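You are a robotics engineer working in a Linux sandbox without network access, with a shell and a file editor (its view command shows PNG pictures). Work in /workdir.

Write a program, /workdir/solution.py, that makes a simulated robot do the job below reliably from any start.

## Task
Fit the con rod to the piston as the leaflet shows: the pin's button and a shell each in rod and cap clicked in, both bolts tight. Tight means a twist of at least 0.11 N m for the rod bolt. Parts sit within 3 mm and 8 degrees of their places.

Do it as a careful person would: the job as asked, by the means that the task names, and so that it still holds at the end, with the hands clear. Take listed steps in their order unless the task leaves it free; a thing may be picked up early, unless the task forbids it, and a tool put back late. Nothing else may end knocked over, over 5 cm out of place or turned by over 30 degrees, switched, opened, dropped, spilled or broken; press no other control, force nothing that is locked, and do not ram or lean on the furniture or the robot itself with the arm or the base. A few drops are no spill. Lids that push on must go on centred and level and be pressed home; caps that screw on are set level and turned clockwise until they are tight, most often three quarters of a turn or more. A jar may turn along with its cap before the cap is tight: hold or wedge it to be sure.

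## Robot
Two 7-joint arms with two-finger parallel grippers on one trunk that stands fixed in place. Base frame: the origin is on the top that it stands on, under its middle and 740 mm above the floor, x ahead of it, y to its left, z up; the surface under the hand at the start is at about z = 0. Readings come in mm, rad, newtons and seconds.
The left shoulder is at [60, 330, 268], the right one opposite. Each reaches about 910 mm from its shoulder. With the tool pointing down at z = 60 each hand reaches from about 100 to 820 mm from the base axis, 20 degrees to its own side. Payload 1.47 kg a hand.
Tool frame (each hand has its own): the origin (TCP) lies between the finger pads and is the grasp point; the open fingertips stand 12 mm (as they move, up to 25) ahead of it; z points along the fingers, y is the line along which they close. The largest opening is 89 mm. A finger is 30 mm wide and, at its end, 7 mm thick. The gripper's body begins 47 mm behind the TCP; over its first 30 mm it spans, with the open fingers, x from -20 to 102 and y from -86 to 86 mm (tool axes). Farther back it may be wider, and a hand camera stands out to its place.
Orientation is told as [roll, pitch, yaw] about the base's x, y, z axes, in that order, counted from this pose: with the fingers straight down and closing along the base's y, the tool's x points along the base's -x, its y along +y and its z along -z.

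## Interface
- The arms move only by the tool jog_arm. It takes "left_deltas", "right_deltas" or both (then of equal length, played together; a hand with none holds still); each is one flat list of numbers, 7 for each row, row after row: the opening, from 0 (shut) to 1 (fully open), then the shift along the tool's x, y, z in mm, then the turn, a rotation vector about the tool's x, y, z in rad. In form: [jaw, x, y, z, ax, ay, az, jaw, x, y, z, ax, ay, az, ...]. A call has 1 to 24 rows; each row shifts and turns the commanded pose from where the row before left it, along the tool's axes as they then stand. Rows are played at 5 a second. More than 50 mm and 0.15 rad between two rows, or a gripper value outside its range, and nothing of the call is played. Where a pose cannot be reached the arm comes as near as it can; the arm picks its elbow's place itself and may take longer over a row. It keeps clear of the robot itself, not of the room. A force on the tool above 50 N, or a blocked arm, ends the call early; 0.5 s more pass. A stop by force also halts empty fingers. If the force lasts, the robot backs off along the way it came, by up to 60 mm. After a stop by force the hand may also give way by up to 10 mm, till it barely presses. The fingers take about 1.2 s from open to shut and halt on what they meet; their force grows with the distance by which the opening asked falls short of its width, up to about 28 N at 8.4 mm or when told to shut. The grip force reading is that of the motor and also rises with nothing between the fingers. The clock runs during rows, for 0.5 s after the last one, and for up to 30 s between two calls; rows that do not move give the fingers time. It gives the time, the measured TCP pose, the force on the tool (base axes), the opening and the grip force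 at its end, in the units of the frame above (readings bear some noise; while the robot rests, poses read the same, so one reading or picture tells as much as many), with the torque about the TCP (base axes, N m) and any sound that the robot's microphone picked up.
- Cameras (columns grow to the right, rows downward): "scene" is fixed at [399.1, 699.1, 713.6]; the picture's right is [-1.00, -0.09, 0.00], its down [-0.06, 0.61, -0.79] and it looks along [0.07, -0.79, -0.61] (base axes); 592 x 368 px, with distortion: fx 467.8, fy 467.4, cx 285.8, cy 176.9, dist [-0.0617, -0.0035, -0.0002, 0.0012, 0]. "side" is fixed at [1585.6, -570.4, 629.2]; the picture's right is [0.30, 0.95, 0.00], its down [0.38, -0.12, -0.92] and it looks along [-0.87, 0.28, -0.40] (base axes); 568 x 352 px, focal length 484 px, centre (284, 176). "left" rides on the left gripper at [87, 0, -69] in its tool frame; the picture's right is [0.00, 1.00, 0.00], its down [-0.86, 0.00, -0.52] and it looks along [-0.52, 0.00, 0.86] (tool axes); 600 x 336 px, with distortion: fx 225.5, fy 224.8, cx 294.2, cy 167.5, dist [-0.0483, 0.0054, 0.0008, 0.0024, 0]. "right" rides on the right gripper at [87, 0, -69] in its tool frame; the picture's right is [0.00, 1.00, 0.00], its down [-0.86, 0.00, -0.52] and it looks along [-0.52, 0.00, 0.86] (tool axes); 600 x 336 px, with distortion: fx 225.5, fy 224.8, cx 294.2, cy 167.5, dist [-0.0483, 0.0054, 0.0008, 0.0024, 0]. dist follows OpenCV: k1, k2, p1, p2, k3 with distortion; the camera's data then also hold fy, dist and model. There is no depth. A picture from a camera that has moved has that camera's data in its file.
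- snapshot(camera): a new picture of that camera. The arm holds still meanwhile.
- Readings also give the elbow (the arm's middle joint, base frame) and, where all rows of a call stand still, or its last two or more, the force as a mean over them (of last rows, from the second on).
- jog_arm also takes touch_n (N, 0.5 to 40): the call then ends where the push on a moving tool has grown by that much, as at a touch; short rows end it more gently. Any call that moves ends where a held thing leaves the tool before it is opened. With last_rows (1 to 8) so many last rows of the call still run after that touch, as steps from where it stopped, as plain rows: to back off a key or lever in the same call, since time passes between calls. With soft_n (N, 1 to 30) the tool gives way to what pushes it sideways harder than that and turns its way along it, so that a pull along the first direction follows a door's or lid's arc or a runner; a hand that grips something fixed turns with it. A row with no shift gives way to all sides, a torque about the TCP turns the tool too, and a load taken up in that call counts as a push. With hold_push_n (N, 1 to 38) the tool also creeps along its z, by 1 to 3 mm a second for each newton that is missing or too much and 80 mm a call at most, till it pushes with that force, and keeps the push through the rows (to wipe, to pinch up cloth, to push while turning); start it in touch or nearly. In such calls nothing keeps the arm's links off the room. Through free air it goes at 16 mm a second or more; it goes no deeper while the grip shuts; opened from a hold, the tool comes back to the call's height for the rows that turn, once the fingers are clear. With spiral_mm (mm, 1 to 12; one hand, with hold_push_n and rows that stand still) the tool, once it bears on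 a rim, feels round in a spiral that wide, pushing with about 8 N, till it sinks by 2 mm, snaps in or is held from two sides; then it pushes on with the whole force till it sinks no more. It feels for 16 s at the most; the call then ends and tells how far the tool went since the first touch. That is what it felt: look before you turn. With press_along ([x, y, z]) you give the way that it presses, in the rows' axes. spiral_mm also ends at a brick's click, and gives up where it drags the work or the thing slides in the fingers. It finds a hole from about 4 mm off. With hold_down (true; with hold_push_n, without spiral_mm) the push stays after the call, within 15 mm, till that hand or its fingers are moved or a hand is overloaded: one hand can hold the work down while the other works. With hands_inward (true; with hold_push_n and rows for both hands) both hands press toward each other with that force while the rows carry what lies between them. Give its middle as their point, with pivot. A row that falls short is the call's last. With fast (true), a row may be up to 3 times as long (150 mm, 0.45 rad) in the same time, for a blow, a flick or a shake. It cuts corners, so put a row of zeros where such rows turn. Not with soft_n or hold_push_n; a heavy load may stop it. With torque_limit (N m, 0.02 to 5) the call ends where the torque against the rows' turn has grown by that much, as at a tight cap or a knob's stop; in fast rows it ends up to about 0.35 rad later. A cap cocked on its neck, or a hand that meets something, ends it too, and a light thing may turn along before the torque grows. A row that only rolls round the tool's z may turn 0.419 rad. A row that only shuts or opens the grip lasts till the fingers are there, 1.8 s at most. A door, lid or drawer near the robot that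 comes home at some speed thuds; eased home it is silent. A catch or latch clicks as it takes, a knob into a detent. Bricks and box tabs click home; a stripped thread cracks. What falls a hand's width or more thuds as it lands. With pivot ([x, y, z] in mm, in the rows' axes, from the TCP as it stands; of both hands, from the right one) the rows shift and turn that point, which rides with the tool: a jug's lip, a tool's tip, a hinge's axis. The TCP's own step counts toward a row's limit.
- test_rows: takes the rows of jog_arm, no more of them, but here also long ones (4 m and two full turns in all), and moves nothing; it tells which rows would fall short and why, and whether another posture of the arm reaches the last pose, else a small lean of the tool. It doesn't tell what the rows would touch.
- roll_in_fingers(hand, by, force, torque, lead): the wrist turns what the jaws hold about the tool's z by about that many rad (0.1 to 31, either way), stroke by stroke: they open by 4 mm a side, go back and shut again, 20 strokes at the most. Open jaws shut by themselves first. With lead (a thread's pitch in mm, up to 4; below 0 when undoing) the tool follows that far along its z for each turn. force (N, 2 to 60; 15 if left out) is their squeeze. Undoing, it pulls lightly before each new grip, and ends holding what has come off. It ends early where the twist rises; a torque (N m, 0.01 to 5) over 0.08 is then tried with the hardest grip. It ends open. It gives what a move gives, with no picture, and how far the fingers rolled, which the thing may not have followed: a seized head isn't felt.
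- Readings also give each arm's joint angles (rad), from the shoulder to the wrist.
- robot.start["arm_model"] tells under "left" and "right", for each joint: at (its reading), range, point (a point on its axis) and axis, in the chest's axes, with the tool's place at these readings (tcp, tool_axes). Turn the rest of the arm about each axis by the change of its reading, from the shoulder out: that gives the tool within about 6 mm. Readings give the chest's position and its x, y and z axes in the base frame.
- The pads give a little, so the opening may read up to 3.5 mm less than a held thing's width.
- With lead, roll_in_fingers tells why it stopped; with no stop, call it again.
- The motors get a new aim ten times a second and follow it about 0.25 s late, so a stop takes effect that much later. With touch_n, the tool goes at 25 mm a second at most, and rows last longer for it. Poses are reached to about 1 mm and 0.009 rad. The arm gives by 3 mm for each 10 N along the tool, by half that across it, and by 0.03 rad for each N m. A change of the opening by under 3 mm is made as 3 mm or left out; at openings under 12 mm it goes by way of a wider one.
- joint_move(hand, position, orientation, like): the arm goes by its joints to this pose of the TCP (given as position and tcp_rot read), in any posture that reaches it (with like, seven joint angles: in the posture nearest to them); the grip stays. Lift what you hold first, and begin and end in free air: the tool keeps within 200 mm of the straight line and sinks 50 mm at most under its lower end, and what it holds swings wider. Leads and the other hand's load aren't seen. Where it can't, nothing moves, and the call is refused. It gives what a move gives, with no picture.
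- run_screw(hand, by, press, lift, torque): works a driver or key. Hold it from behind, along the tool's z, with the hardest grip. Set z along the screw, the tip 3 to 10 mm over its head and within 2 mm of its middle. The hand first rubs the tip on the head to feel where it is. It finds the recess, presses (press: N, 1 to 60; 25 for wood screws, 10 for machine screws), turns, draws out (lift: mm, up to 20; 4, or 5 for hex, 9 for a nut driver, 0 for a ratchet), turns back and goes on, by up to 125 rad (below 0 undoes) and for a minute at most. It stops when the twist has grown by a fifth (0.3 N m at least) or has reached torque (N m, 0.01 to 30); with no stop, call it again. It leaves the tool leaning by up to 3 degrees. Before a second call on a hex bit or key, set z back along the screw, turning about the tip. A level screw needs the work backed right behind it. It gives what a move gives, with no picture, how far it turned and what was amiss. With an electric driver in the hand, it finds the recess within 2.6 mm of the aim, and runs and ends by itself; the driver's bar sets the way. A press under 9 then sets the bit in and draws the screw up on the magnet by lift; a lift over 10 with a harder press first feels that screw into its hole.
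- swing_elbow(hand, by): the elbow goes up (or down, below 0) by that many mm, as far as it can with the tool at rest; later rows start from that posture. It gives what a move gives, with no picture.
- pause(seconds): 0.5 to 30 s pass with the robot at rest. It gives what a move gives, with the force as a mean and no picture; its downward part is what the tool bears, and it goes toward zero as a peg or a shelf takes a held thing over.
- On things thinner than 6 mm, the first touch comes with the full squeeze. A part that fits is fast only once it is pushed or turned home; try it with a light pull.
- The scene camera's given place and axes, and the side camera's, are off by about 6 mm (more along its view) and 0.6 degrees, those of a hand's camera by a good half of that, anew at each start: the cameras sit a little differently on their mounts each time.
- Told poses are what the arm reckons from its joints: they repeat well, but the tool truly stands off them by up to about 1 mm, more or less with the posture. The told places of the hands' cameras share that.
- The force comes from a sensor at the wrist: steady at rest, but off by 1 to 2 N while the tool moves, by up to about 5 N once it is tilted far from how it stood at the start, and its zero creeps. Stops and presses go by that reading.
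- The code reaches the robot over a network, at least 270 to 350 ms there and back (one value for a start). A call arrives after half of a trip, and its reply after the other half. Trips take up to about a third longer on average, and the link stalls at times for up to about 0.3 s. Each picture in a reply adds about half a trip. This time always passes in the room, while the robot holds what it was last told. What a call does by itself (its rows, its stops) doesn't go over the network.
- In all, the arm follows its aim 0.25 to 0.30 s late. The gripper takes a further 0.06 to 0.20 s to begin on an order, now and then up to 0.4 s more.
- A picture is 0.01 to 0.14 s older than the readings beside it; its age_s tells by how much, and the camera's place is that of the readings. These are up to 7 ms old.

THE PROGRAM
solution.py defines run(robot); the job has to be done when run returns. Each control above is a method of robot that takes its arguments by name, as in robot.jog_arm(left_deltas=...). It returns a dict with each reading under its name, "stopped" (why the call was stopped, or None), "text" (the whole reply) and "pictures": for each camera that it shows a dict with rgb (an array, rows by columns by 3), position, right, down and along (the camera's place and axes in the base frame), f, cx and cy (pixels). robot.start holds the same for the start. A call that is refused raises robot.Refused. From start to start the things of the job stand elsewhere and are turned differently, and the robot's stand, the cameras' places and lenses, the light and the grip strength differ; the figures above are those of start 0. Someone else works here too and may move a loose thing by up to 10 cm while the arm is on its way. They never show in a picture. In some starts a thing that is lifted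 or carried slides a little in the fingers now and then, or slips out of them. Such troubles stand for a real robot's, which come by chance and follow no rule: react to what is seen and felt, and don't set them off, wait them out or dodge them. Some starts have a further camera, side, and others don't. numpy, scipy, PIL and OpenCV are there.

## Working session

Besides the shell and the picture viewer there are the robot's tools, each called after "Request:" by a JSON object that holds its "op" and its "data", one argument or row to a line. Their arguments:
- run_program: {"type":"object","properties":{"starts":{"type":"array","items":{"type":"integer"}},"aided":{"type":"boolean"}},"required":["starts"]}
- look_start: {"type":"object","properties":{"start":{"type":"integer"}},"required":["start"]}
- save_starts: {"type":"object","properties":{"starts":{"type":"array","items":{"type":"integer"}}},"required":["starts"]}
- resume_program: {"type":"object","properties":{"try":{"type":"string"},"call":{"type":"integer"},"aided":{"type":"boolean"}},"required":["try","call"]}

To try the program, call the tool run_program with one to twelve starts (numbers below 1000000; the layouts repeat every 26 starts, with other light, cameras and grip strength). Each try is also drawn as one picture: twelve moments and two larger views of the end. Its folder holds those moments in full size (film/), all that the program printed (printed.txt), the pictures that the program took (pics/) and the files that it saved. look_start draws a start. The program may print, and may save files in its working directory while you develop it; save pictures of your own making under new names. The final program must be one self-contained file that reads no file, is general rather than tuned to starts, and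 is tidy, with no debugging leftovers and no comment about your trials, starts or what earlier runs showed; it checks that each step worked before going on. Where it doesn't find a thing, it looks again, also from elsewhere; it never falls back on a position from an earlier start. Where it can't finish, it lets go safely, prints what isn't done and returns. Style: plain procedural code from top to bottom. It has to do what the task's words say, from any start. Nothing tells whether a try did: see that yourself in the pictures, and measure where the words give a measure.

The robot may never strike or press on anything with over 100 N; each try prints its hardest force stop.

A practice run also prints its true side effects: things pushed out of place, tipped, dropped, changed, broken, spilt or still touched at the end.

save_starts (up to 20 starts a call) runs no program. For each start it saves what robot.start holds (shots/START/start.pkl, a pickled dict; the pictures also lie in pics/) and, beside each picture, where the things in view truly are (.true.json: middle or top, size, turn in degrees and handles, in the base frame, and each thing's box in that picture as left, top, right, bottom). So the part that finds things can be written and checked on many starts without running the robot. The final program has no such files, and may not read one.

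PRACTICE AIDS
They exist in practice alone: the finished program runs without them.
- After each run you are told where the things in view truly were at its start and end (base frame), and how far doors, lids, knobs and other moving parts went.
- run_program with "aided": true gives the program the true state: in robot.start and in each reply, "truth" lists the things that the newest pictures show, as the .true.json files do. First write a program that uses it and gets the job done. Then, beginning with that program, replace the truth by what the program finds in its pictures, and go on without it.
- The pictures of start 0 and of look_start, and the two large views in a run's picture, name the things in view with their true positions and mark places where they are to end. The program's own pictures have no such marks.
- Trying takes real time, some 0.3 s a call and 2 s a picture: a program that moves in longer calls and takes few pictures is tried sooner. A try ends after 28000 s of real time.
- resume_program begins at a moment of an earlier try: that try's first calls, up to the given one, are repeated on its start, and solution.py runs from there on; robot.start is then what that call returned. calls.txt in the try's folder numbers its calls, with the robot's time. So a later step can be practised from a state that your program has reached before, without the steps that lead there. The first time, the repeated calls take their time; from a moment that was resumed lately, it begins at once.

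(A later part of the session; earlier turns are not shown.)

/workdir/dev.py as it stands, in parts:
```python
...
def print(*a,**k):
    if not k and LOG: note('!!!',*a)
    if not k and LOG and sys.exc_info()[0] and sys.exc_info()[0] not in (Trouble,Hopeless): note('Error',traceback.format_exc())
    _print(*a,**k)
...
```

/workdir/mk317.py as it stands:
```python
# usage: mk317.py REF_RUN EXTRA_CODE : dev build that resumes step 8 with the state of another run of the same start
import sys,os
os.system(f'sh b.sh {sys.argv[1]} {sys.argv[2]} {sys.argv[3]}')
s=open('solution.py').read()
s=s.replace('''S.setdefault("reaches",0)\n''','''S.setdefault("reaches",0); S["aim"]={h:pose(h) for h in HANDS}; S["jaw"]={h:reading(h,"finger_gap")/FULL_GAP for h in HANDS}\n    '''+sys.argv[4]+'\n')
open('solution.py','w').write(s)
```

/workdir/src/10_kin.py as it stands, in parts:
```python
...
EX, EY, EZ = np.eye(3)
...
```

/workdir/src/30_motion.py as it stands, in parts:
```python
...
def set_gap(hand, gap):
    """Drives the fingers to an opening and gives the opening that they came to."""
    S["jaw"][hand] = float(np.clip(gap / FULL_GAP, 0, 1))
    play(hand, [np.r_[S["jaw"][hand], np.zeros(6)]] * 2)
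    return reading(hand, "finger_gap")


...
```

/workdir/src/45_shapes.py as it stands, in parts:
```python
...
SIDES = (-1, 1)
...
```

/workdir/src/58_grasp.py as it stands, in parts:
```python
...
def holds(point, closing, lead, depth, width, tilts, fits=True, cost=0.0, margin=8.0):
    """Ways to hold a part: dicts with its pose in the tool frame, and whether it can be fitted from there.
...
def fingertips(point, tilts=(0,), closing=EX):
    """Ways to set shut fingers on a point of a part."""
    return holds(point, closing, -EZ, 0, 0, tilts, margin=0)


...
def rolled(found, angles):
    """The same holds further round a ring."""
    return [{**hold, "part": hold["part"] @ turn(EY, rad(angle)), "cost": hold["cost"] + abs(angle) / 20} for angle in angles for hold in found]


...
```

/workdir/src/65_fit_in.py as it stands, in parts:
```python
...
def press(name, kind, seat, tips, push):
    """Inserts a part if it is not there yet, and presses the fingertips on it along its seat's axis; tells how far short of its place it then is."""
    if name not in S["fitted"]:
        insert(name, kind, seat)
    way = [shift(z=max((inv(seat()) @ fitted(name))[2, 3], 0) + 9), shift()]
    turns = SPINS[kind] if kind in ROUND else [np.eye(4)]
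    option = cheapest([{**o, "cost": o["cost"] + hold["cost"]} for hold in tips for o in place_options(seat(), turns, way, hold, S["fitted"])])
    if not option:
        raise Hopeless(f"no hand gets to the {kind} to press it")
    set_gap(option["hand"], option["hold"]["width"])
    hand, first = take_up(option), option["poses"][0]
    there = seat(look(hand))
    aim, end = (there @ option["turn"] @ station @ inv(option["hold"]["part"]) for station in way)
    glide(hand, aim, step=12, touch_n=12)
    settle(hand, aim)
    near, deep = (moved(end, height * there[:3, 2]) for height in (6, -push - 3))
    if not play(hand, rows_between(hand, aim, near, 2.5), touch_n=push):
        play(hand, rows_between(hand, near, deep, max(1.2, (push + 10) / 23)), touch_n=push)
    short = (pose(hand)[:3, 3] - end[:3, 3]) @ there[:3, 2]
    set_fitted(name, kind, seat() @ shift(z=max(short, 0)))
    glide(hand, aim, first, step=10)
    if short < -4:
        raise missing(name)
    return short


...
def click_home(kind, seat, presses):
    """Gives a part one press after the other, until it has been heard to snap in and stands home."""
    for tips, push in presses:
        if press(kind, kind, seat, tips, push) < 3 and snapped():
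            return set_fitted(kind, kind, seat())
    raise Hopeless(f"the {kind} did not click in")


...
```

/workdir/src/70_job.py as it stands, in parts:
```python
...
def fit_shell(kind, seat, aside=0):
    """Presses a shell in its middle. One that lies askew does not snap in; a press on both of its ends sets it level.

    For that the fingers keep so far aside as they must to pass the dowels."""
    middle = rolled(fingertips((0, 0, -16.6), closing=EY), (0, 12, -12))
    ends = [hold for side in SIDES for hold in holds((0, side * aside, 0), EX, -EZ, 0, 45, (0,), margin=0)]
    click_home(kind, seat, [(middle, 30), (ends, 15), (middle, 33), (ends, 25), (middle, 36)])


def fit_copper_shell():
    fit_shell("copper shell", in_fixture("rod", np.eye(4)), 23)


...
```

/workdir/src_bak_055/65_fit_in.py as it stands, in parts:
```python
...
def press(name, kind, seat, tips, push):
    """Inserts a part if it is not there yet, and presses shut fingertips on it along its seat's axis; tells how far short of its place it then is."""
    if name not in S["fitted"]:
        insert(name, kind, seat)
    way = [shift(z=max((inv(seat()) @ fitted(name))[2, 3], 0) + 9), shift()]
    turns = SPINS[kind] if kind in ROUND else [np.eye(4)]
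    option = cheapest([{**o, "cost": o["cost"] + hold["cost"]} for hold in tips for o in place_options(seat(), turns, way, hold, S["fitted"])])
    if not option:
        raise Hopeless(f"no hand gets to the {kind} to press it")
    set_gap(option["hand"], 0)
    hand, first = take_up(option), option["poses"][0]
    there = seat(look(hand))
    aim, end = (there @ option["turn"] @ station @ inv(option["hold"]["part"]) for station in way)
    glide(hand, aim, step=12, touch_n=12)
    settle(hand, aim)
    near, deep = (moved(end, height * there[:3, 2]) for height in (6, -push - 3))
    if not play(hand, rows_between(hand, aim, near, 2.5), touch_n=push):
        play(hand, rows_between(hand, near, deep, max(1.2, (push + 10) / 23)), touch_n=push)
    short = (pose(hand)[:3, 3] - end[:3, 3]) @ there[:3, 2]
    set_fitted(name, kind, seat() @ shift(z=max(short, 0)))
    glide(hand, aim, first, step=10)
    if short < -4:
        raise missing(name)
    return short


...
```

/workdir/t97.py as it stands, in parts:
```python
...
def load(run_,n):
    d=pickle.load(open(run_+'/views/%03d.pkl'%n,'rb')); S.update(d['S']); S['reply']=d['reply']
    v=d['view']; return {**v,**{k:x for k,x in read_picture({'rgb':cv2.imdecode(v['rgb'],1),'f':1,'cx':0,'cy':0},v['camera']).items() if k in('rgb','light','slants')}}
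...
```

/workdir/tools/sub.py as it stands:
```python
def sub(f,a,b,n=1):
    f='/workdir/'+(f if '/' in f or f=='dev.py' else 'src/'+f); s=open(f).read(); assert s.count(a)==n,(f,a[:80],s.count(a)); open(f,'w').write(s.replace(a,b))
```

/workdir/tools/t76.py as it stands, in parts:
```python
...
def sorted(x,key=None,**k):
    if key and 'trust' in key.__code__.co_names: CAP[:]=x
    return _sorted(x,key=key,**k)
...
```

Request:
{"op": "resume_program", "data": {
  "try": "059_start317",
  "call": 413,
  "aided": true
}}

```text
start 317: the program ran to its end; ended at 859 s after 19 calls; force stops 0; side effects: none; picture: runs/064_start317/film.png
truly, at the start (base frame, mm): con rod middle [642.0, -225.0, 12.0], turned 45.0 degrees; gudgeon pin middle [312.0, 0.0, 26.0], turned 135.0 degrees; rod cap middle [345.0, -321.0, 17.0], turned 172.0 degrees; ring dowel middle [370.0, -31.0, 8.0], turned 153.0 degrees; ring dowel middle [203.0, 47.0, 8.0], turned 76.0 degrees; pin button middle [272.0, -98.0, 10.0], turned 55.0 degrees; copper bearing shell middle [391.0, -408.0, 13.0], turned 142.0 degrees; bright bearing shell middle [514.0, -89.0, 13.0], turned 100.0 degrees; rod bolt middle [205.0, 130.0, 6.0], turned 89.0 degrees; rod bolt middle [201.0, -157.0, 6.0], turned -97.0 degrees; leaflet middle [398.0, -631.0, 133.0], turned 129.0 degrees; slipper piston middle [382.0, -184.0, 45.0], turned 135.0 degrees
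truly, at the end (base frame, mm): con rod middle [382.0, -184.0, 115.0], turned -45.0 degrees; rod cap middle [344.0, -321.0, 17.0], turned 173.0 degrees; ring dowel middle [358.0, -160.0, 196.0], turned 137.0 degrees; ring dowel middle [406.0, -208.0, 196.0], turned 150.0 degrees; pin button middle [405.0, -162.0, 54.0], turned 135.0 degrees; copper bearing shell middle [382.0, -184.0, 181.0], turned 135.0 degrees; bright bearing shell middle [346.0, -321.0, 22.0], turned -7.0 degrees; rod bolt middle [205.0, 130.0, 6.0], turned 89.0 degrees; rod bolt middle [201.0, -157.0, 6.0], turned -97.0 degrees; slipper piston middle [381.0, -184.0, 45.0], turned 135.0 degrees; leaflet middle [398.0, -631.0, 133.0], turned 129.0 degrees
the shell in the cap: the bright shell is not in its seat; trying again
the shell in the cap: 'NoneType' object is not subscriptable; trying again
the shell in the cap: 'NoneType' object is not subscriptable; trying again
the shell in the cap: 'NoneType' object is not subscriptable; trying again
the shell in the cap: 'NoneType' object is not subscriptable; trying again
the shell in the cap: 'NoneType' object is not subscriptable; trying again
the shell in the cap: 'NoneType' object is not subscriptable; trying again
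the shell in the cap: 'NoneType' object is not subscriptable; trying again
the shell in the cap: 'NoneType' object is not subscriptable; trying again
the shell in the cap: 'NoneType' object is not subscriptable; trying again
the shell in the cap: 'NoneType' object is not subscriptable; trying again
the shell in the cap: 'NoneType' object is not subscriptable; trying again
the shell in the cap: 'NoneType' object is not subscriptable; trying again
the shell in the cap: 'NoneType' object is not subscriptable; trying again
the shell in the cap: 'NoneType' object is not subscriptable; trying again
the shell in the cap: 'NoneType' object is not subscriptable; trying again
the shell in the cap: 'NoneType' object is not subscriptable; trying again
the shell in the cap: 'NoneType' object is not subscriptable; trying again
the shell in the cap: 'NoneType' object is not subscriptable; trying again
the shell in the cap: 'NoneType' object is not subscriptable; trying again
HOPELESS it failed too often
```

```bash
cd /workdir && cut -c1-220 runs/064_start317/log.txt | head -70 | grep -E "touc: (15|25|3.)|#|!!!|heard"
```

```text
7 jog_a r r: 3 touc: 30 [347.5 -321.2 47.6] f [0.6 -0.6 0.0] g 0.0  
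8 jog_a r r: 23 touc: 30 [347.1 -320.8 42.1] f [-0.5 -0.4 4.7] g 0.0 stopped in row 10 right hand: touch 
  # press bright shell 0.5 6s
17 jog_a r r: 2 touc: 15 [347.6 -321.4 63.1] f [0.1 -0.2 -0.2] g 44.8  
18 jog_a r r: 20 touc: 15 [347.5 -321.0 50.2] f [-0.4 -0.8 2.0] g 47.9 stopped in row 16 right hand: touch 
!!! the shell in the cap: the bright shell is not in its seat; trying again
!!! the shell in the cap: NoneType object is not subscriptable; trying again
!!! the shell in the cap: NoneType object is not subscriptable; trying again
```

```bash
cd /workdir && cat > /tmp/e.py <<'E'
exec(open('tools/sub.py').read())
sub('70_job.py','''a press on both of its ends sets it level.

    For that the fingers keep so far aside as they must to pass the dowels."""
    middle = rolled(fingertips((0, 0, -16.6), closing=EY), (0, 12, -12))
    ends = [hold for side in SIDES for hold in holds((0, side * aside, 0), EX, -EZ, 0, 45, (0,), margin=0)]
    click_home(kind, seat, [(middle, 30), (ends, 15), (middle, 33), (ends, 25), (middle, 36)])
''','''pressing each end flush sets it level.

    For that the fingers keep as far aside as they must to pass the dowels."""
    middle = rolled(fingertips((0, 0, -16.6), closing=EY), (0, 12, -12))
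    ends = [([hold for side in SIDES for hold in fingertips((end * 18, side * aside, 0), closing=EY)], 20) for end in SIDES]
    click_home(kind, seat, [(middle, 30), *ends, (middle, 33), *ends[::-1], (middle, 36)])
''')
sub('70_job.py','np.eye(4)), 23)','np.eye(4)), 14.5)')
sub('65_fit_in.py','''    set_gap(option["hand"], option["hold"]["width"])
    hand, first''','''    set_gap(option["hand"], 0)
    hand, first''')
sub('65_fit_in.py','''and presses the fingertips on it along''','''and presses shut fingertips on it along''')
E
python3 /tmp/e.py; python3 mk317.py 060_start317 8 9 'set_fitted("bright shell","bright shell",in_cap()@shift(z=2.7)); S["to fit"].remove("bright shell"); set_loose([p for p in S["loose"] if p["kind"]!="bright shell"]); S["heard"]=[]; globals()["find"]=known'
```

```text
['===== 8 the shell in the cap call 286 337s\n']
```

Request:
{"op": "resume_program", "data": {
  "try": "059_start317",
  "call": 413,
  "aided": true
}}

```text
start 317: the program ran to its end; ended at 944 s after 69 calls; force stops 0; side effects: none; picture: runs/065_start317/film.png
truly, at the start (base frame, mm): con rod middle [642.0, -225.0, 12.0], turned 45.0 degrees; gudgeon pin middle [312.0, 0.0, 26.0], turned 135.0 degrees; rod cap middle [345.0, -321.0, 17.0], turned 172.0 degrees; ring dowel middle [370.0, -31.0, 8.0], turned 153.0 degrees; ring dowel middle [203.0, 47.0, 8.0], turned 76.0 degrees; pin button middle [272.0, -98.0, 10.0], turned 55.0 degrees; copper bearing shell middle [391.0, -408.0, 13.0], turned 142.0 degrees; bright bearing shell middle [514.0, -89.0, 13.0], turned 100.0 degrees; rod bolt middle [205.0, 130.0, 6.0], turned 89.0 degrees; rod bolt middle [201.0, -157.0, 6.0], turned -97.0 degrees; leaflet middle [398.0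, -631.0, 133.0], turned 129.0 degrees; slipper piston middle [382.0, -184.0, 45.0], turned 135.0 degrees
truly, at the end (base frame, mm): con rod middle [382.0, -184.0, 115.0], turned -45.0 degrees; rod cap middle [347.0, -321.0, 17.0], turned 173.0 degrees; ring dowel middle [358.0, -160.0, 196.0], turned 137.0 degrees; ring dowel middle [406.0, -208.0, 196.0], turned 150.0 degrees; pin button middle [405.0, -162.0, 54.0], turned 135.0 degrees; copper bearing shell middle [382.0, -184.0, 181.0], turned 135.0 degrees; bright bearing shell middle [347.0, -321.0, 21.0], turned -7.0 degrees; rod bolt middle [205.0, 130.0, 6.0], turned 89.0 degrees; rod bolt middle [201.0, -157.0, 6.0], turned -97.0 degrees; slipper piston middle [381.0, -184.0, 45.0], turned 135.0 degrees; leaflet middle [398.0, -631.0, 133.0], turned 129.0 degrees
```

```bash
cd /workdir && cut -c1-220 runs/065_start317/log.txt | head -90 | grep -E "touc: (2.|3.)|#|!!!|heard"; cat > tools/tl.py <<'E'
import pickle,glob,sys
for f in sorted(glob.glob(f'runs/{sys.argv[1]}/views/*.pkl')):
    t=pickle.load(open(f,'rb'))['truth'] or []
    print(f[-7:-4],[(x['tilt'],x['centre']) for x in t if sys.argv[2] in x['name']])
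E
python3 tools/tl.py 065_start317 bright
```

```text
7 jog_a r r: 3 touc: 30 [348.2 -320.5 47.6] f [0.5 -0.7 -0.2] g 0.0  
8 jog_a r r: 23 touc: 30 [347.3 -320.2 42.3] f [-0.6 -0.1 3.0] g 0.0 stopped in row 11 right hand: touch 
  # press bright shell 0.7 6s
16 jog_a r r: 2 touc: 20 [365.4 -322.9 64.2] f [0.3 -0.7 -0.1] g 0.0  
17 jog_a r r: 23 touc: 20 [365.9 -322.9 62.1] f [0.3 -0.7 1.9] g 0.0 stopped in row 9 right hand: touch 
  # press bright shell 4.0 5s
26 jog_a r r: 3 touc: 20 [329.3 -318.5 63.7] f [0.4 -0.6 -0.2] g 0.0  
27 jog_a r r: 23 touc: 20 [329.6 -318.4 58.2] f [0.1 0.1 0.6] g 0.0 stopped in row 11 right hand: touch 
  # press bright shell -0.1 7s
38 jog_a r r: 2 touc: 33 [346.4 -320.8 47.4] f [0.4 -0.1 -0.1] g 0.0  
39 jog_a r r: 23 touc: 33 [347.0 -321.3 42.2] f [-0.7 -1.0 4.0] g 0.0 stopped in row 11 right hand: touch 
  # press bright shell 0.6 8s
47 jog_a r r: 2 touc: 20 [329.2 -318.9 64.5] f [0.3 -0.3 -0.2] g 0.0  
48 jog_a r r: 23 touc: 20 [329.3 -318.6 58.5] f [0.2 0.0 1.3] g 0.0 stopped in row 10 right hand: touch 
  # press bright shell 0.5 6s
56 jog_a r r: 2 touc: 20 [364.8 -322.7 64.8] f [0.5 -0.2 0.0] g 0.0  
57 jog_a r r: 23 touc: 20 [364.9 -322.7 60.4] f [0.5 -0.6 0.3] g 0.0 stopped in row 10 right hand: touch 
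  # press bright shell 2.3 5s
66 jog_a r r: 3 touc: 36 [346.6 -320.4 47.0] f [0.7 -0.1 -0.1] g 0.0  
67 jog_a r r: 23 touc: 36 [347.3 -320.1 42.0] f [0.0 -0.4 5.1] g 0.0 stopped in row 11 right hand: touch [heard: snap] 
  # press bright shell 0.4 6s
003 [(9, [349.0, -321.0, 22.0])]
012 [(9, [349.0, -321.0, 22.0])]
024 [(8, [349.0, -321.0, 22.0])]
034 [(8, [349.0, -321.0, 22.0])]
043 [(8, [349.0, -320.0, 22.0])]
052 [(8, [349.0, -320.0, 22.0])]
061 [(0, [347.0, -320.0, 21.0])]
```

```bash
cd /workdir && ls && grep -n "def fit_shell" -A75 src/65_fit_in.py
```

```text
b.sh
base.py
c.sh
cal
dev.py
exp.py
exp_jm.py
exp_lib.py
mk317.py
pics
runs
shots
solution.py
src
src_bak_033
src_bak_036
src_bak_039
src_bak_041
src_bak_046
src_bak_049
src_bak_055
src_bak_feed
start0
t90.py
t91.py
t92.py
t93.py
t94.py
t95.py
t96.py
t97.py
tools
v
```

```bash
cd /workdir && grep -n "def fit_shell" src/*.py; grep -n "def fit_shell" -A80 src/70_job.py; cat mk317.py; cat b.sh c.sh
```

```text
src/70_job.py:94:def fit_shell(kind, seat, aside=0):
94:def fit_shell(kind, seat, aside=0):
95-    """Presses a shell in its middle. One that lies askew does not snap in; pressing each end flush sets it level.
96-
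97-    For that the fingers keep as far aside as they must to pass the dowels."""
98-    middle = rolled(fingertips((0, 0, -16.6), closing=EY), (0, 12, -12))
99-    ends = [([hold for side in SIDES for hold in fingertips((end * 18, side * aside, 0), closing=EY)], 20) for end in SIDES]
100-    click_home(kind, seat, [(middle, 30), *ends, (middle, 33), *ends[::-1], (middle, 36)])
101-
102-
103-def fit_copper_shell():
104-    fit_shell("copper shell", in_fixture("rod", np.eye(4)), 14.5)
105-
106-
107-def fit_bright_shell():
108-    if "bright shell" not in S["fitted"] and (find("cap")["rest"] or free_way("bright shell", in_cap())["cost"] > 4):
109-        lay_aside(find("cap"))
110-    fit_shell("bright shell", in_cap)
111-    del S["fitted"]["bright shell"]
112-    S["to fit"][S["to fit"].index("cap")] = "lined cap"
113-    set_loose([{**part, "kind": "lined cap"} if part["kind"] == "cap" else part for part in S["loose"]])
114-
115-
116-def fit_cap():
117-    push_home("lined cap", "lined cap", in_fixture("rod", np.eye(4)), fingertips((0, 0, 32.5)), (8, 16))
118-
119-
120-def bolt_seat(side):
121-    return in_fixture("lined cap", shift(side * BOLT_SPAN, 0, CAP_HEIGHT))
122-
123-
124-def set_bolt(side):
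125-    """Puts a bolt into its hole if it is not there, and feels how far it stands out."""
126-    return press(f"bolt {side}", "bolt", bolt_seat(side), fingertips((0, 0, 13.8)), 4)
127-
128-
129-def tighten_bolt(side):
130-    if f"bolt {side}" not in S["fitted"]:
131-        set_bolt(side)
132-    tight = tighten(f"bolt {side}", bolt_seat(side))
133-    if set_bolt(side) > 2 or not tight:
134-        raise Trouble("the bolt is not tight yet")
135-
136-
137-STEPS = [("the rod in the piston", fit_rod), ("getting at the piston's bore", face_bore), ("the pin", fit_pin),
138-         ("the pin's button", fit_button), ("setting the piston as it stood", face_back),
139-         ("the first dowel", fit_dowel, -1), ("the second dowel", fit_dowel, 1), ("the shell in the rod", fit_copper_shell),
140-         ("the shell in the cap", fit_bright_shell), ("the cap on the rod", fit_cap), ("the first bolt", set_bolt, -1),
141-         ("the second bolt", set_bolt, 1), ("tightening the first bolt", tighten_bolt, -1), ("tightening the second bolt", tighten_bolt, 1)]
142-
143-
144-def do_step(name, step, *given):
145-    for failures in range(20):
146-        S["failures"] = failures
147-        try:
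148-            return step(*given)
149-        except Hopeless:
150-            raise
151-        except Exception as trouble:
152-            print(f"{name}: {trouble}; trying again")
153-    raise Hopeless("it failed too often")
154-
155-
156-def set_down_here(hand):
157-    """Lowers what a hand holds until it bears on something, and lets go."""
158-    line(hand, moved(pose(hand), -pose(hand)[2, 3] * EZ), step=5, touch_n=5)
159-    let_go(hand, S["held"][hand]["open"])
160-    line(hand, moved(pose(hand), 60 * EZ), touch_n=8)
161-
162-
163-def clear_hands():
164-    """Puts down what is still held and takes the hands away from the work."""
165-    for hand in sorted(HANDS, key=lambda hand: hand not in S["held"]):
166-        for attempt in range(4):
167-            try:
168-                if hand in S["held"]:
169-                    put_down(hand) if attempt < 2 and S["bumps"] < 3 else set_down_here(hand)
170-                elif attempt:
171-                    line(hand, pose(hand) @ shift(z=-40), touch_n=8)
172-                park(hand)
173-                break
174-            except Exception as trouble:
# usage: mk317.py REF_RUN EXTRA_CODE : dev build that resumes step 8 with the state of another run of the same start
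import sys,os
os.system(f'sh b.sh {sys.argv[1]} {sys.argv[2]} {sys.argv[3]}')
s=open('solution.py').read()
s=s.replace('''S.setdefault("reaches",0)\n''','''S.setdefault("reaches",0); S["aim"]={h:pose(h) for h in HANDS}; S["jaw"]={h:reading(h,"finger_gap")/FULL_GAP for h in HANDS}\n    '''+sys.argv[4]+'\n')
open('solution.py','w').write(s)
# sh b.sh [RUN_FOLDER FIRST_STEP LAST_STEP]: dev build, optionally resuming with the saved state of that step
cd /workdir; cat src/[1-7]*.py dev.py > solution.py
if [ -n "$1" ]; then python3 - "$@" <<'P'
import sys,pickle,re
d,i,j=sys.argv[1],int(sys.argv[2]),int(sys.argv[3])
st=pickle.dumps(pickle.load(open(f'runs/{d}/step{i}.pkl','rb'))['S']).hex()
open('solution.py','a').write(f"RESUME={(d,i,j)!r}\nSTATE={st!r}\n")
print([l for l in open(f'runs/{d}/log.txt') if l.startswith(f'===== {i} ')])
P
fi
python3 -m pyflakes solution.py 2>/dev/null | head
cd /workdir; cat src/[1-7]*.py > solution.py; python3 -m pyflakes solution.py
python3 - <<'P'
import ast,re
s=open('solution.py').read(); t=ast.parse(s)
names=[n.name for n in t.body if isinstance(n,(ast.FunctionDef,ast.ClassDef))]
for n in t.body:
    if isinstance(n,ast.Assign):
        names+=[x.id for tg in n.targets for x in ast.walk(tg) if isinstance(x,ast.Name)]
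print('unused:',[n for n in names if len(re.findall(r'\b'+n+r'\b',s))<2],'dups:',[n for n in set(names) if names.count(n)>1],'lines',s.count('\n'),'longest',max(map(len,s.split('\n'))))
print(re.findall(r'.*(?:open\(|pickle|truth|print\().*',s))
P
```

```bash
cd /workdir && cat src/65_fit_in.py; sed -n 1,95p src/70_job.py; sed -n 174,220p src/70_job.py
```

```text
# ----------------------------------------------------------------------------------------------
# Putting parts into their seats
# ----------------------------------------------------------------------------------------------
# How far each thing in the fixture may have shifted and turned since it was last seen, along and about its own axes.
PLAY = {"fixture": ((0, 0, 0), (0, 0, 0)), "piston": ((0.3, 0.3, 0), (0, 0, 1.0)), "rod": ((0.5, 0.7, 0.5), (0.4, 0.4, 1.0)),
        "pin": ((0.3, 0.3, 1.0), (0, 0, 0)), "lined cap": ((0.5, 0.5, 0.5), (0.5, 0.5, 1.0))}
# For each part: the push at which its way in ends (N), how far beyond that end it is told to go, and how far short it may stop (mm).
STROKES = {"rod": (6, 5, 9), "pin": (6, 0, 4), "button": (5, 3, 5.5), "dowel": (4, 3, 2.5), "copper shell": (4, 3, 2.5),
           "bright shell": (4, 3, 2.5), "lined cap": (7, 5, 2.5), "bolt": (5, 0, 8)}
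BOSS_PLAY, PIN_PLAY = rad(4.8), rad(1.5)  # how far the rod turns before the piston follows, without the pin and with it
LEADING = {**{kind: (0, 0, 0) for kind in STROKES}, "pin": (0, 0, -31.3), "dowel": (0, 0, -8), "bolt": (0, 0, -47.7)}


def fitted(name):
    return S["fitted"][name][1]


def set_fitted(name, kind, T):
    S["fitted"][name] = kind, T
    if kind in ("rod", "lined cap", "bolt"):
        S["obstacles"][name] = boxes(kind, T)


def fitted_prisms(but=None):
    return [p for name, (kind, T) in S["fitted"].items() if name not in ("leaflet", but) for p in placed(T, PRISMS[kind])]


def refresh(view):
    """Fits the things in the fixture to a view, and gives the shift by which this arm in this posture sees them all."""
    names = [name for name in PLAY if name in S["fitted"]]
    blocks = [freedoms(view["tool"][:3, 3], np.eye(3), (0.8, 0.8, 0.8), (0.15, 0.15, 0.15))]
    blocks += [freedoms(fitted(name)[:3, 3], fitted(name)[:3, :3], *PLAY[name]) for name in names]

    def only(*numbers):
        return np.concatenate([ways * (number in numbers) for number, ways in enumerate(blocks)])

    sights = [(view, SHAPES[name], fitted(name), only(0, number), view["gripper"] + fitted_prisms(name)) for number, name in enumerate(names, 1)]
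    amount, quality = max((align(sights, search) for search in (False, True)), key=lambda found: found[1])
    if quality < 0.15:
        return np.eye(4)
    for number, name in enumerate(names, 1):
        set_fitted(name, name, displaced(fitted(name), amount @ only(number)))
    return displaced(view["tool"], amount @ only(0)) @ inv(view["tool"])


def in_fixture(name, offset):
    """A seat on a thing in the fixture: a function that gives its pose, as a view shows it if one is passed."""
    return lambda view=None: (refresh(view) if view else np.eye(4)) @ fitted(name) @ offset


def in_cap(view=None):
    """The seat of the shell in the cap, which lies level on the bench."""
    cap = find("cap")
    if view:
        level = lying("cap", 0, centre(cap), np.arctan2(cap["T"][1, 0], cap["T"][0, 0]))
        seen = judge([read_bench(view)], {**cap, "T": level["T"]}, may_lean=False)
        if seen and seen["score"] < 0.12:
            review([view], centre(cap), 130)
            raise Trouble("the cap is not where it was")
        set_loose([seen if seen and part is cap else part for part in S["loose"]])
    return known("cap")["T"] @ UPSIDE_DOWN


def feel(hand, way, push, radius):
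    """Presses along a way and feels round in a spiral until what the hand holds sinks in."""
    play(hand, [np.r_[S["jaw"][hand], np.zeros(6)]] * 2, hold_push_n=push, spiral_mm=radius, press_along=(way @ pose(hand)[:3, :3]).tolist())
    S["aim"][hand] = pose(hand)


def snapped():
    return any("snap" in sound or "click" in sound for sound in S["heard"])


def lead_in(hand, kind, seat, spin):
    """Aims what a hand holds at its seat and leads it in; tells whether it went in, or else draws it back."""
    way, (push, beyond, slack) = WAYS[kind], STROKES[kind]
    there = seat()

    def tool_at(station):
        return there @ spin @ station @ inv(S["held"][hand]["part"])

    def short():
        return (inv(there) @ pose(hand) @ S["held"][hand]["part"])[2, 3] - way[-1][2, 3]

    for attempt in range(3):
        for _ in range(3):
            glide(hand, tool_at(way[0]), step=12, touch_n=12)
            there = seat(examine(hand))
            if np.all(np.less(gap_between(pose(hand), tool_at(way[0])), (3, 0.06))):
                break
        glide(hand, tool_at(way[0]))
        if len(way) > 2 and line(hand, tool_at(way[1]), step=8, touch_n=6):
            continue
        settle(hand, tool_at(way[-2]), apply(S["held"][hand]["part"], LEADING[kind]))
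        play(hand, rows_between(hand, tool_at(way[-2]), tool_at(shift(z=-beyond) @ way[-1]), 3), touch_n=push)
        if short() > slack and kind != "rod":
            feel(hand, -there[:3, 2], push + 2, 2.5 + attempt)
        for firm in (12, 17) if kind == "button" and short() <= slack else ():
            if not snapped():
                line(hand, moved(pose(hand), -(firm + 6) * there[:3, 2]), step=2, touch_n=firm)
        if short() <= slack:
            return True
        glide(hand, moved(commanded(hand), (way[-2][2, 3] - way[-1][2, 3] - short() + 6) * there[:3, 2]), step=6)
    glide(hand, tool_at(way[0]), step=12)
    return False


def may_be_in(kind, seat):
    """Whether a part that has left the fingers was right above its seat then, or well inside one that lies level."""
    place = apply(inv(seat), S["places"][kind][0]) - MIDDLE[kind]
    halfway = (WAYS[kind][-2][2, 3] + WAYS[kind][-1][2, 3]) / 2
    return norm(place[:2]) < 10 + SIZE[kind] / 8 and (seat[2, 2] > 0.9 or place[2] < halfway)


def insert(name, kind, seat):
    """Fetches a part, leads it into its seat, lets go and notes where it was left.

    A part that will not go in is put down, to be taken anew. If one slips out at its seat, the next press tells whether it fell in."""
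    option = fetch(kind, seat())
    hand, S["heard"] = option["hand"], []
    try:
        went_in = lead_in(take_up(option), kind, seat, option["turn"])
    except Trouble:
        if hand in S["held"] or not may_be_in(kind, seat()):
            raise
        went_in = True
    if not went_in:
        glide(hand, option["poses"][0], step=12)
        put_down(hand, prospects(kind, seat()))
        raise Trouble(f"the {kind} did not go into its seat")
    left_at = inv(seat()) @ pose(hand) @ S["held"][hand]["part"] if hand in S["held"] else WAYS[kind][-1]
    let_go(hand, option["hold"]["open"])
    set_fitted(name, kind, seat() @ shift(z=left_at[2, 3]))
    S["to fit"].remove(kind)
    glide(hand, pose(hand) @ shift(z=-55), step=12)


def missing(name):
    """Notes that a part is not in its seat after all, and gives the trouble to raise."""
    kind, T = S["fitted"].pop(name)
    S["obstacles"].pop(name, None)
    S["to fit"].append(kind)
    lose(kind, T[:3, 3])
    return Trouble(f"the {kind} is not in its seat")


def press(name, kind, seat, tips, push):
    """Inserts a part if it is not there yet, and presses shut fingertips on it along its seat's axis; tells how far short of its place it then is."""
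    if name not in S["fitted"]:
        insert(name, kind, seat)
    way = [shift(z=max((inv(seat()) @ fitted(name))[2, 3], 0) + 9), shift()]
    turns = SPINS[kind] if kind in ROUND else [np.eye(4)]
    option = cheapest([{**o, "cost": o["cost"] + hold["cost"]} for hold in tips for o in place_options(seat(), turns, way, hold, S["fitted"])])
    if not option:
        raise Hopeless(f"no hand gets to the {kind} to press it")
    set_gap(option["hand"], 0)
    hand, first = take_up(option), option["poses"][0]
    there = seat(look(hand))
    aim, end = (there @ option["turn"] @ station @ inv(option["hold"]["part"]) for station in way)
    glide(hand, aim, step=12, touch_n=12)
    settle(hand, aim)
    near, deep = (moved(end, height * there[:3, 2]) for height in (6, -push - 3))
    if not play(hand, rows_between(hand, aim, near, 2.5), touch_n=push):
        play(hand, rows_between(hand, near, deep, max(1.2, (push + 10) / 23)), touch_n=push)
    short = (pose(hand)[:3, 3] - end[:3, 3]) @ there[:3, 2]
    set_fitted(name, kind, seat() @ shift(z=max(short, 0)))
    glide(hand, aim, first, step=10)
    if short < -4:
        raise missing(name)
    return short


def push_home(name, kind, seat, tips, pushes):
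    """Presses a part, more firmly each time, until it stands home."""
    if all(press(name, kind, seat, tips, push) > 2.8 for push in pushes):
        raise Hopeless(f"the {kind} does not go home")
    set_fitted(name, kind, seat())


def click_home(kind, seat, presses):
    """Gives a part one press after the other, until it has been heard to snap in and stands home."""
    for tips, push in presses:
        if press(kind, kind, seat, tips, push) < 3 and snapped():
            return set_fitted(kind, kind, seat())
    raise Hopeless(f"the {kind} did not click in")


def turned_round():
    """Whether the piston stands the other way round than it did at first."""
    return (inv(S["F"]) @ fitted("piston"))[0, 0] < 0


def lower_rod(hand, down):
    """Sets the rod down on its rests, and tells whether it got there.

    A piston that hangs on it may land on the rim of its ring; it is then lifted again and swung a little aside."""
    for attempt in range(12):
        aim = frame(down[:3, 3], rot(0.004 * min(attempt, 4) * heading(2.4 * attempt)) @ down[:3, :3])
        line(hand, moved(aim, 18 * EZ), step=4, touch_n=30)
        settle(hand, moved(aim, 18 * EZ))
        line(hand, moved(aim, -4 * EZ), step=2, touch_n=14)
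        if pose(hand)[2, 3] > down[2, 3] + 2.5:
            feel(hand, -EZ, 8, 3)
        if pose(hand)[2, 3] < down[2, 3] + 2.5:
            return True
    return False


def turn_round():
    """Lifts the rod off its rests by its big end, turns it half round and sets it down again; the piston goes along.

    Without the pin, the small end drives the piston between its bosses, with some play that has to be made up for."""
    seat, hold = in_fixture("rod", np.eye(4)), holds((0, 0, -25.4), EY, -EZ, 11, 24, (0,), margin=5)[0]
    options = []
    for half in (np.pi, -np.pi):
        angles = [*np.linspace(0, half, 4), half + np.sign(half) * (PIN_PLAY if "pin" in S["fitted"] else BOSS_PLAY), half]
        way = [shift(z=60), shift(), *[shift(z=18) @ turn(EZ, angle) for angle in angles], HALF_TURN, shift(z=60) @ HALF_TURN]
        for G in SPINS["rod"]:
            poses = [seat() @ G @ station @ inv(hold["part"]) for station in way]
            options.append({"poses": poses, "cost": passage(poses, [hold["width"]], ASSEMBLY)})
    option = cheapest(options)
    if not option:
        raise Hopeless("no hand gets to the rod to turn it")
    set_gap(option["hand"], hold["open"])
    hand, planned = take_up(option), seat()
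    above, grasp, *turning, down, _ = seat(look(hand)) @ inv(planned) @ np.array(option["poses"])
    glide(hand, above, blend(above, grasp, 0.7))
    settle(hand, blend(above, grasp, 0.7))
    if line(hand, grasp, step=4, touch_n=5) or abs(set_gap(hand, 0) - hold["width"] + 1) > 4:
        set_gap(hand, hold["open"])
        line(hand, above)
        raise Trouble("the fingers did not get hold of the rod")
    for _ in range(2):
        line(hand, turning[0], step=4, touch_n=30)
    stopped = line(hand, *turning[1:], torque_limit=1.0)
    if reading(hand, "finger_gap") < hold["width"] - 7:
        line(hand, moved(pose(hand), 60 * EZ), step=12)
        raise Hopeless("the rod has left the fingers while it was turned")
    if stopped:
        line(hand, turning[0])
        down = grasp
    seated = lower_rod(hand, down)
    set_gap(hand, hold["open"])
    line(hand, moved(pose(hand), 60 * EZ), step=12)
    if not seated:
        raise Hopeless("the rod does not go back onto its rests")
    if stopped:
        raise Trouble(f"the rod could not be turned ({stopped})")
    for name in {"piston", "rod", "pin", "button"} & set(S["fitted"]):
        set_fitted(name, name, S["F"] @ HALF_TURN @ inv(S["F"]) @ fitted(name))


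def tighten(name, seat):
    """Turns a bolt down by its head, and tells whether the twist rose to what is asked."""
    hold = holds((0, 0, 13.8), EX, -EZ, 11, 15, (0,), margin=6)[0]
    option = cheapest(place_options(seat(), SPINS["bolt"], [shift(z=45), shift()], hold, [name]))
    if not option:
        raise Hopeless(f"no hand gets to the {name}")
    set_gap(option["hand"], hold["open"])
    hand = take_up(option)
    glide(hand, option["poses"][1])
    there = seat(look(hand))
    proud = (inv(seat()) @ fitted(name))[2, 3]
    grasp = there @ option["turn"] @ inv(hold["part"])
    glide(hand, moved(grasp, (proud + 22) * EZ))
    settle(hand, moved(grasp, (proud + 22) * EZ))
    for _ in range(5):
        line(hand, frame(grasp[:3, 3] + proud * EZ, commanded(hand)[:3, :3]), step=3, touch_n=5)
        reply = call("roll_in_fingers", hand=hand, by=20, force=15, torque=0.16, lead=1.25)
        S["aim"][hand], S["jaw"][hand] = pose(hand), reading(hand, "finger_gap") / FULL_GAP
        tight = "rose to the torque" in (reply["stopped"] or "")
        set_gap(hand, hold["open"])
        if tight:
            break
        proud = max(proud - 3.2, 0)
    glide(hand, moved(pose(hand), 50 * EZ), step=12)
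    return tight


# ----------------------------------------------------------------------------------------------
# The job
# ----------------------------------------------------------------------------------------------
PIN_SEAT = shift(z=BORE_HEIGHT) @ ALONG_Y


def begin(robot):
    """Takes in the start, sets each hand's camera right on its own fingers, and gives the views so far."""
    S.update({"robot": robot, "reply": robot.start, "obstacles": dict(ROBOT), "unknown height": 270.0, "fitted": {},
              "loose": [], "dropped": set(), "places": {}, "misses": [], "held": {}, "heard": [], "failures": 0, "reaches": 0, "bumps": 0,
              "jaw": {hand: 1.0 for hand in HANDS},
              "to fit": ["rod", "pin", "button", "dowel", "dowel", "copper shell", "bright shell", "cap", "bolt", "bolt"]})
    pictures = robot.start["pictures"]
    S["aim"] = {hand: pose(hand) for hand in HANDS}
    S["told mount"] = {hand: inv(pose(hand)) @ told_camera(pictures[hand]) for hand in HANDS}
    S["mount"] = dict(S["told mount"])
    views = [hand_view(name, picture) if name in HANDS else read_picture(picture, told_camera(picture)) for name, picture in pictures.items()]
    for hand in HANDS:
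        own = [view for view in views if view.get("hand") == hand]
        glide(hand, moved(pose(hand), max(345 - pose(hand)[2, 3], 0) * EZ), step=40)
        for gap in (45, 14):
            set_gap(hand, gap)
            own.append(look(hand))
        calibrate_on_fingers(own)
        views += own[1:]
    return views


def survey(views):
    """Finds the fixture, the piston, the leaflet and the loose parts."""
    F = rough_fixture(views)[0]
    for height in (430, 480, 530):
        set_fixture(F)
        choose_parking()
        views = views + tour([apply(F, (u, v, 0)) for u in (-330, 0, 330) for v in (-100, 200)], height)
        hand_views = [view for view in views if "hand" in view]
        seen, quality = calibrate_on_fixture(hand_views, rough_fixture(views)[0])
        agrees, F = gap_between(seen, F)[0] < 60 and quality > 0.3, seen
        if agrees:
            break
    else:
        raise Trouble("the fixture was not found")
    set_fixture(F)
    piston = fit(hand_views, SHAPES["piston"], F, freedoms(F[:3, 3], np.eye(3), (0.5, 0.5, 0), (0, 0, 2)), placed(F, PRISMS["fixture"]))[0]
    S["fitted"] = {"fixture": ("fixture", F), "piston": ("piston", piston)}
    hand_views = [view for view in hand_views if not 30 < view["gap"] < 60]
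    leaflet, score = find_leaflet(hand_views)
    if score > 1:
        S["fitted"]["leaflet"] = "leaflet", leaflet
    avoid_leaflet()
    S["unknown height"] = 0.0
    review(hand_views)
    return views


def fit_rod():
    push_home("rod", "rod", in_fixture("fixture", shift(z=SPLIT_HEIGHT)), fingertips((0, 0, -20.2), closing=EY), (4, 10))


def face_bore():
    """Turns the piston round if its open side is hard to get at and the other side is not.

    If neither is free, the hands may come closer to the leaflet while they work at the bore."""
    for margin in (4, -4, -10):
        avoid_leaflet(margin)
        here, there = (free_way("pin", fitted("piston") @ G @ PIN_SEAT)["cost"] for G in (np.eye(4), HALF_TURN))
        if min(here, there) < np.inf:
            break
    if there + 2.5 < here:
        turn_round()


def face_back():
    avoid_leaflet()
    if turned_round():
        turn_round()


def fit_pin():
    push_home("pin", "pin", in_fixture("piston", PIN_SEAT), fingertips((0, 7.5, 31.3), (45, 60, 32, 75, 88)), (8, 12, 16))


def fit_button():
    seat = in_fixture("piston", shift(0, -21.3, BORE_HEIGHT) @ ALONG_Y)
    click_home("button", seat, [(fingertips((0, 0, 20), (45, 60, 32, 75, 88)), push) for push in (9, 12, 15)])


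def fit_dowel(side):
    push_home(f"dowel {side}", "dowel", in_fixture("rod", shift(side * BOLT_SPAN, 0, 2)), fingertips((0, 0, 8)), (4, 10))


def fit_shell(kind, seat, aside=0):
    """Presses a shell in its middle. One that lies askew does not snap in; pressing each end flush sets it level.
            except Exception as trouble:
                print(f"clearing the {hand} hand: {trouble}")


def run(robot):
    done = 0
    try:
        survey(begin(robot))
        for step in STEPS:
            do_step(*step)
            done += 1
        print("The rod is fitted to the piston.")
    except Exception as trouble:
        print(f"Stopped: {trouble}. Not done:", ", ".join(step[0] for step in STEPS[done:]))
    if "parking" in S:
        clear_hands()
```

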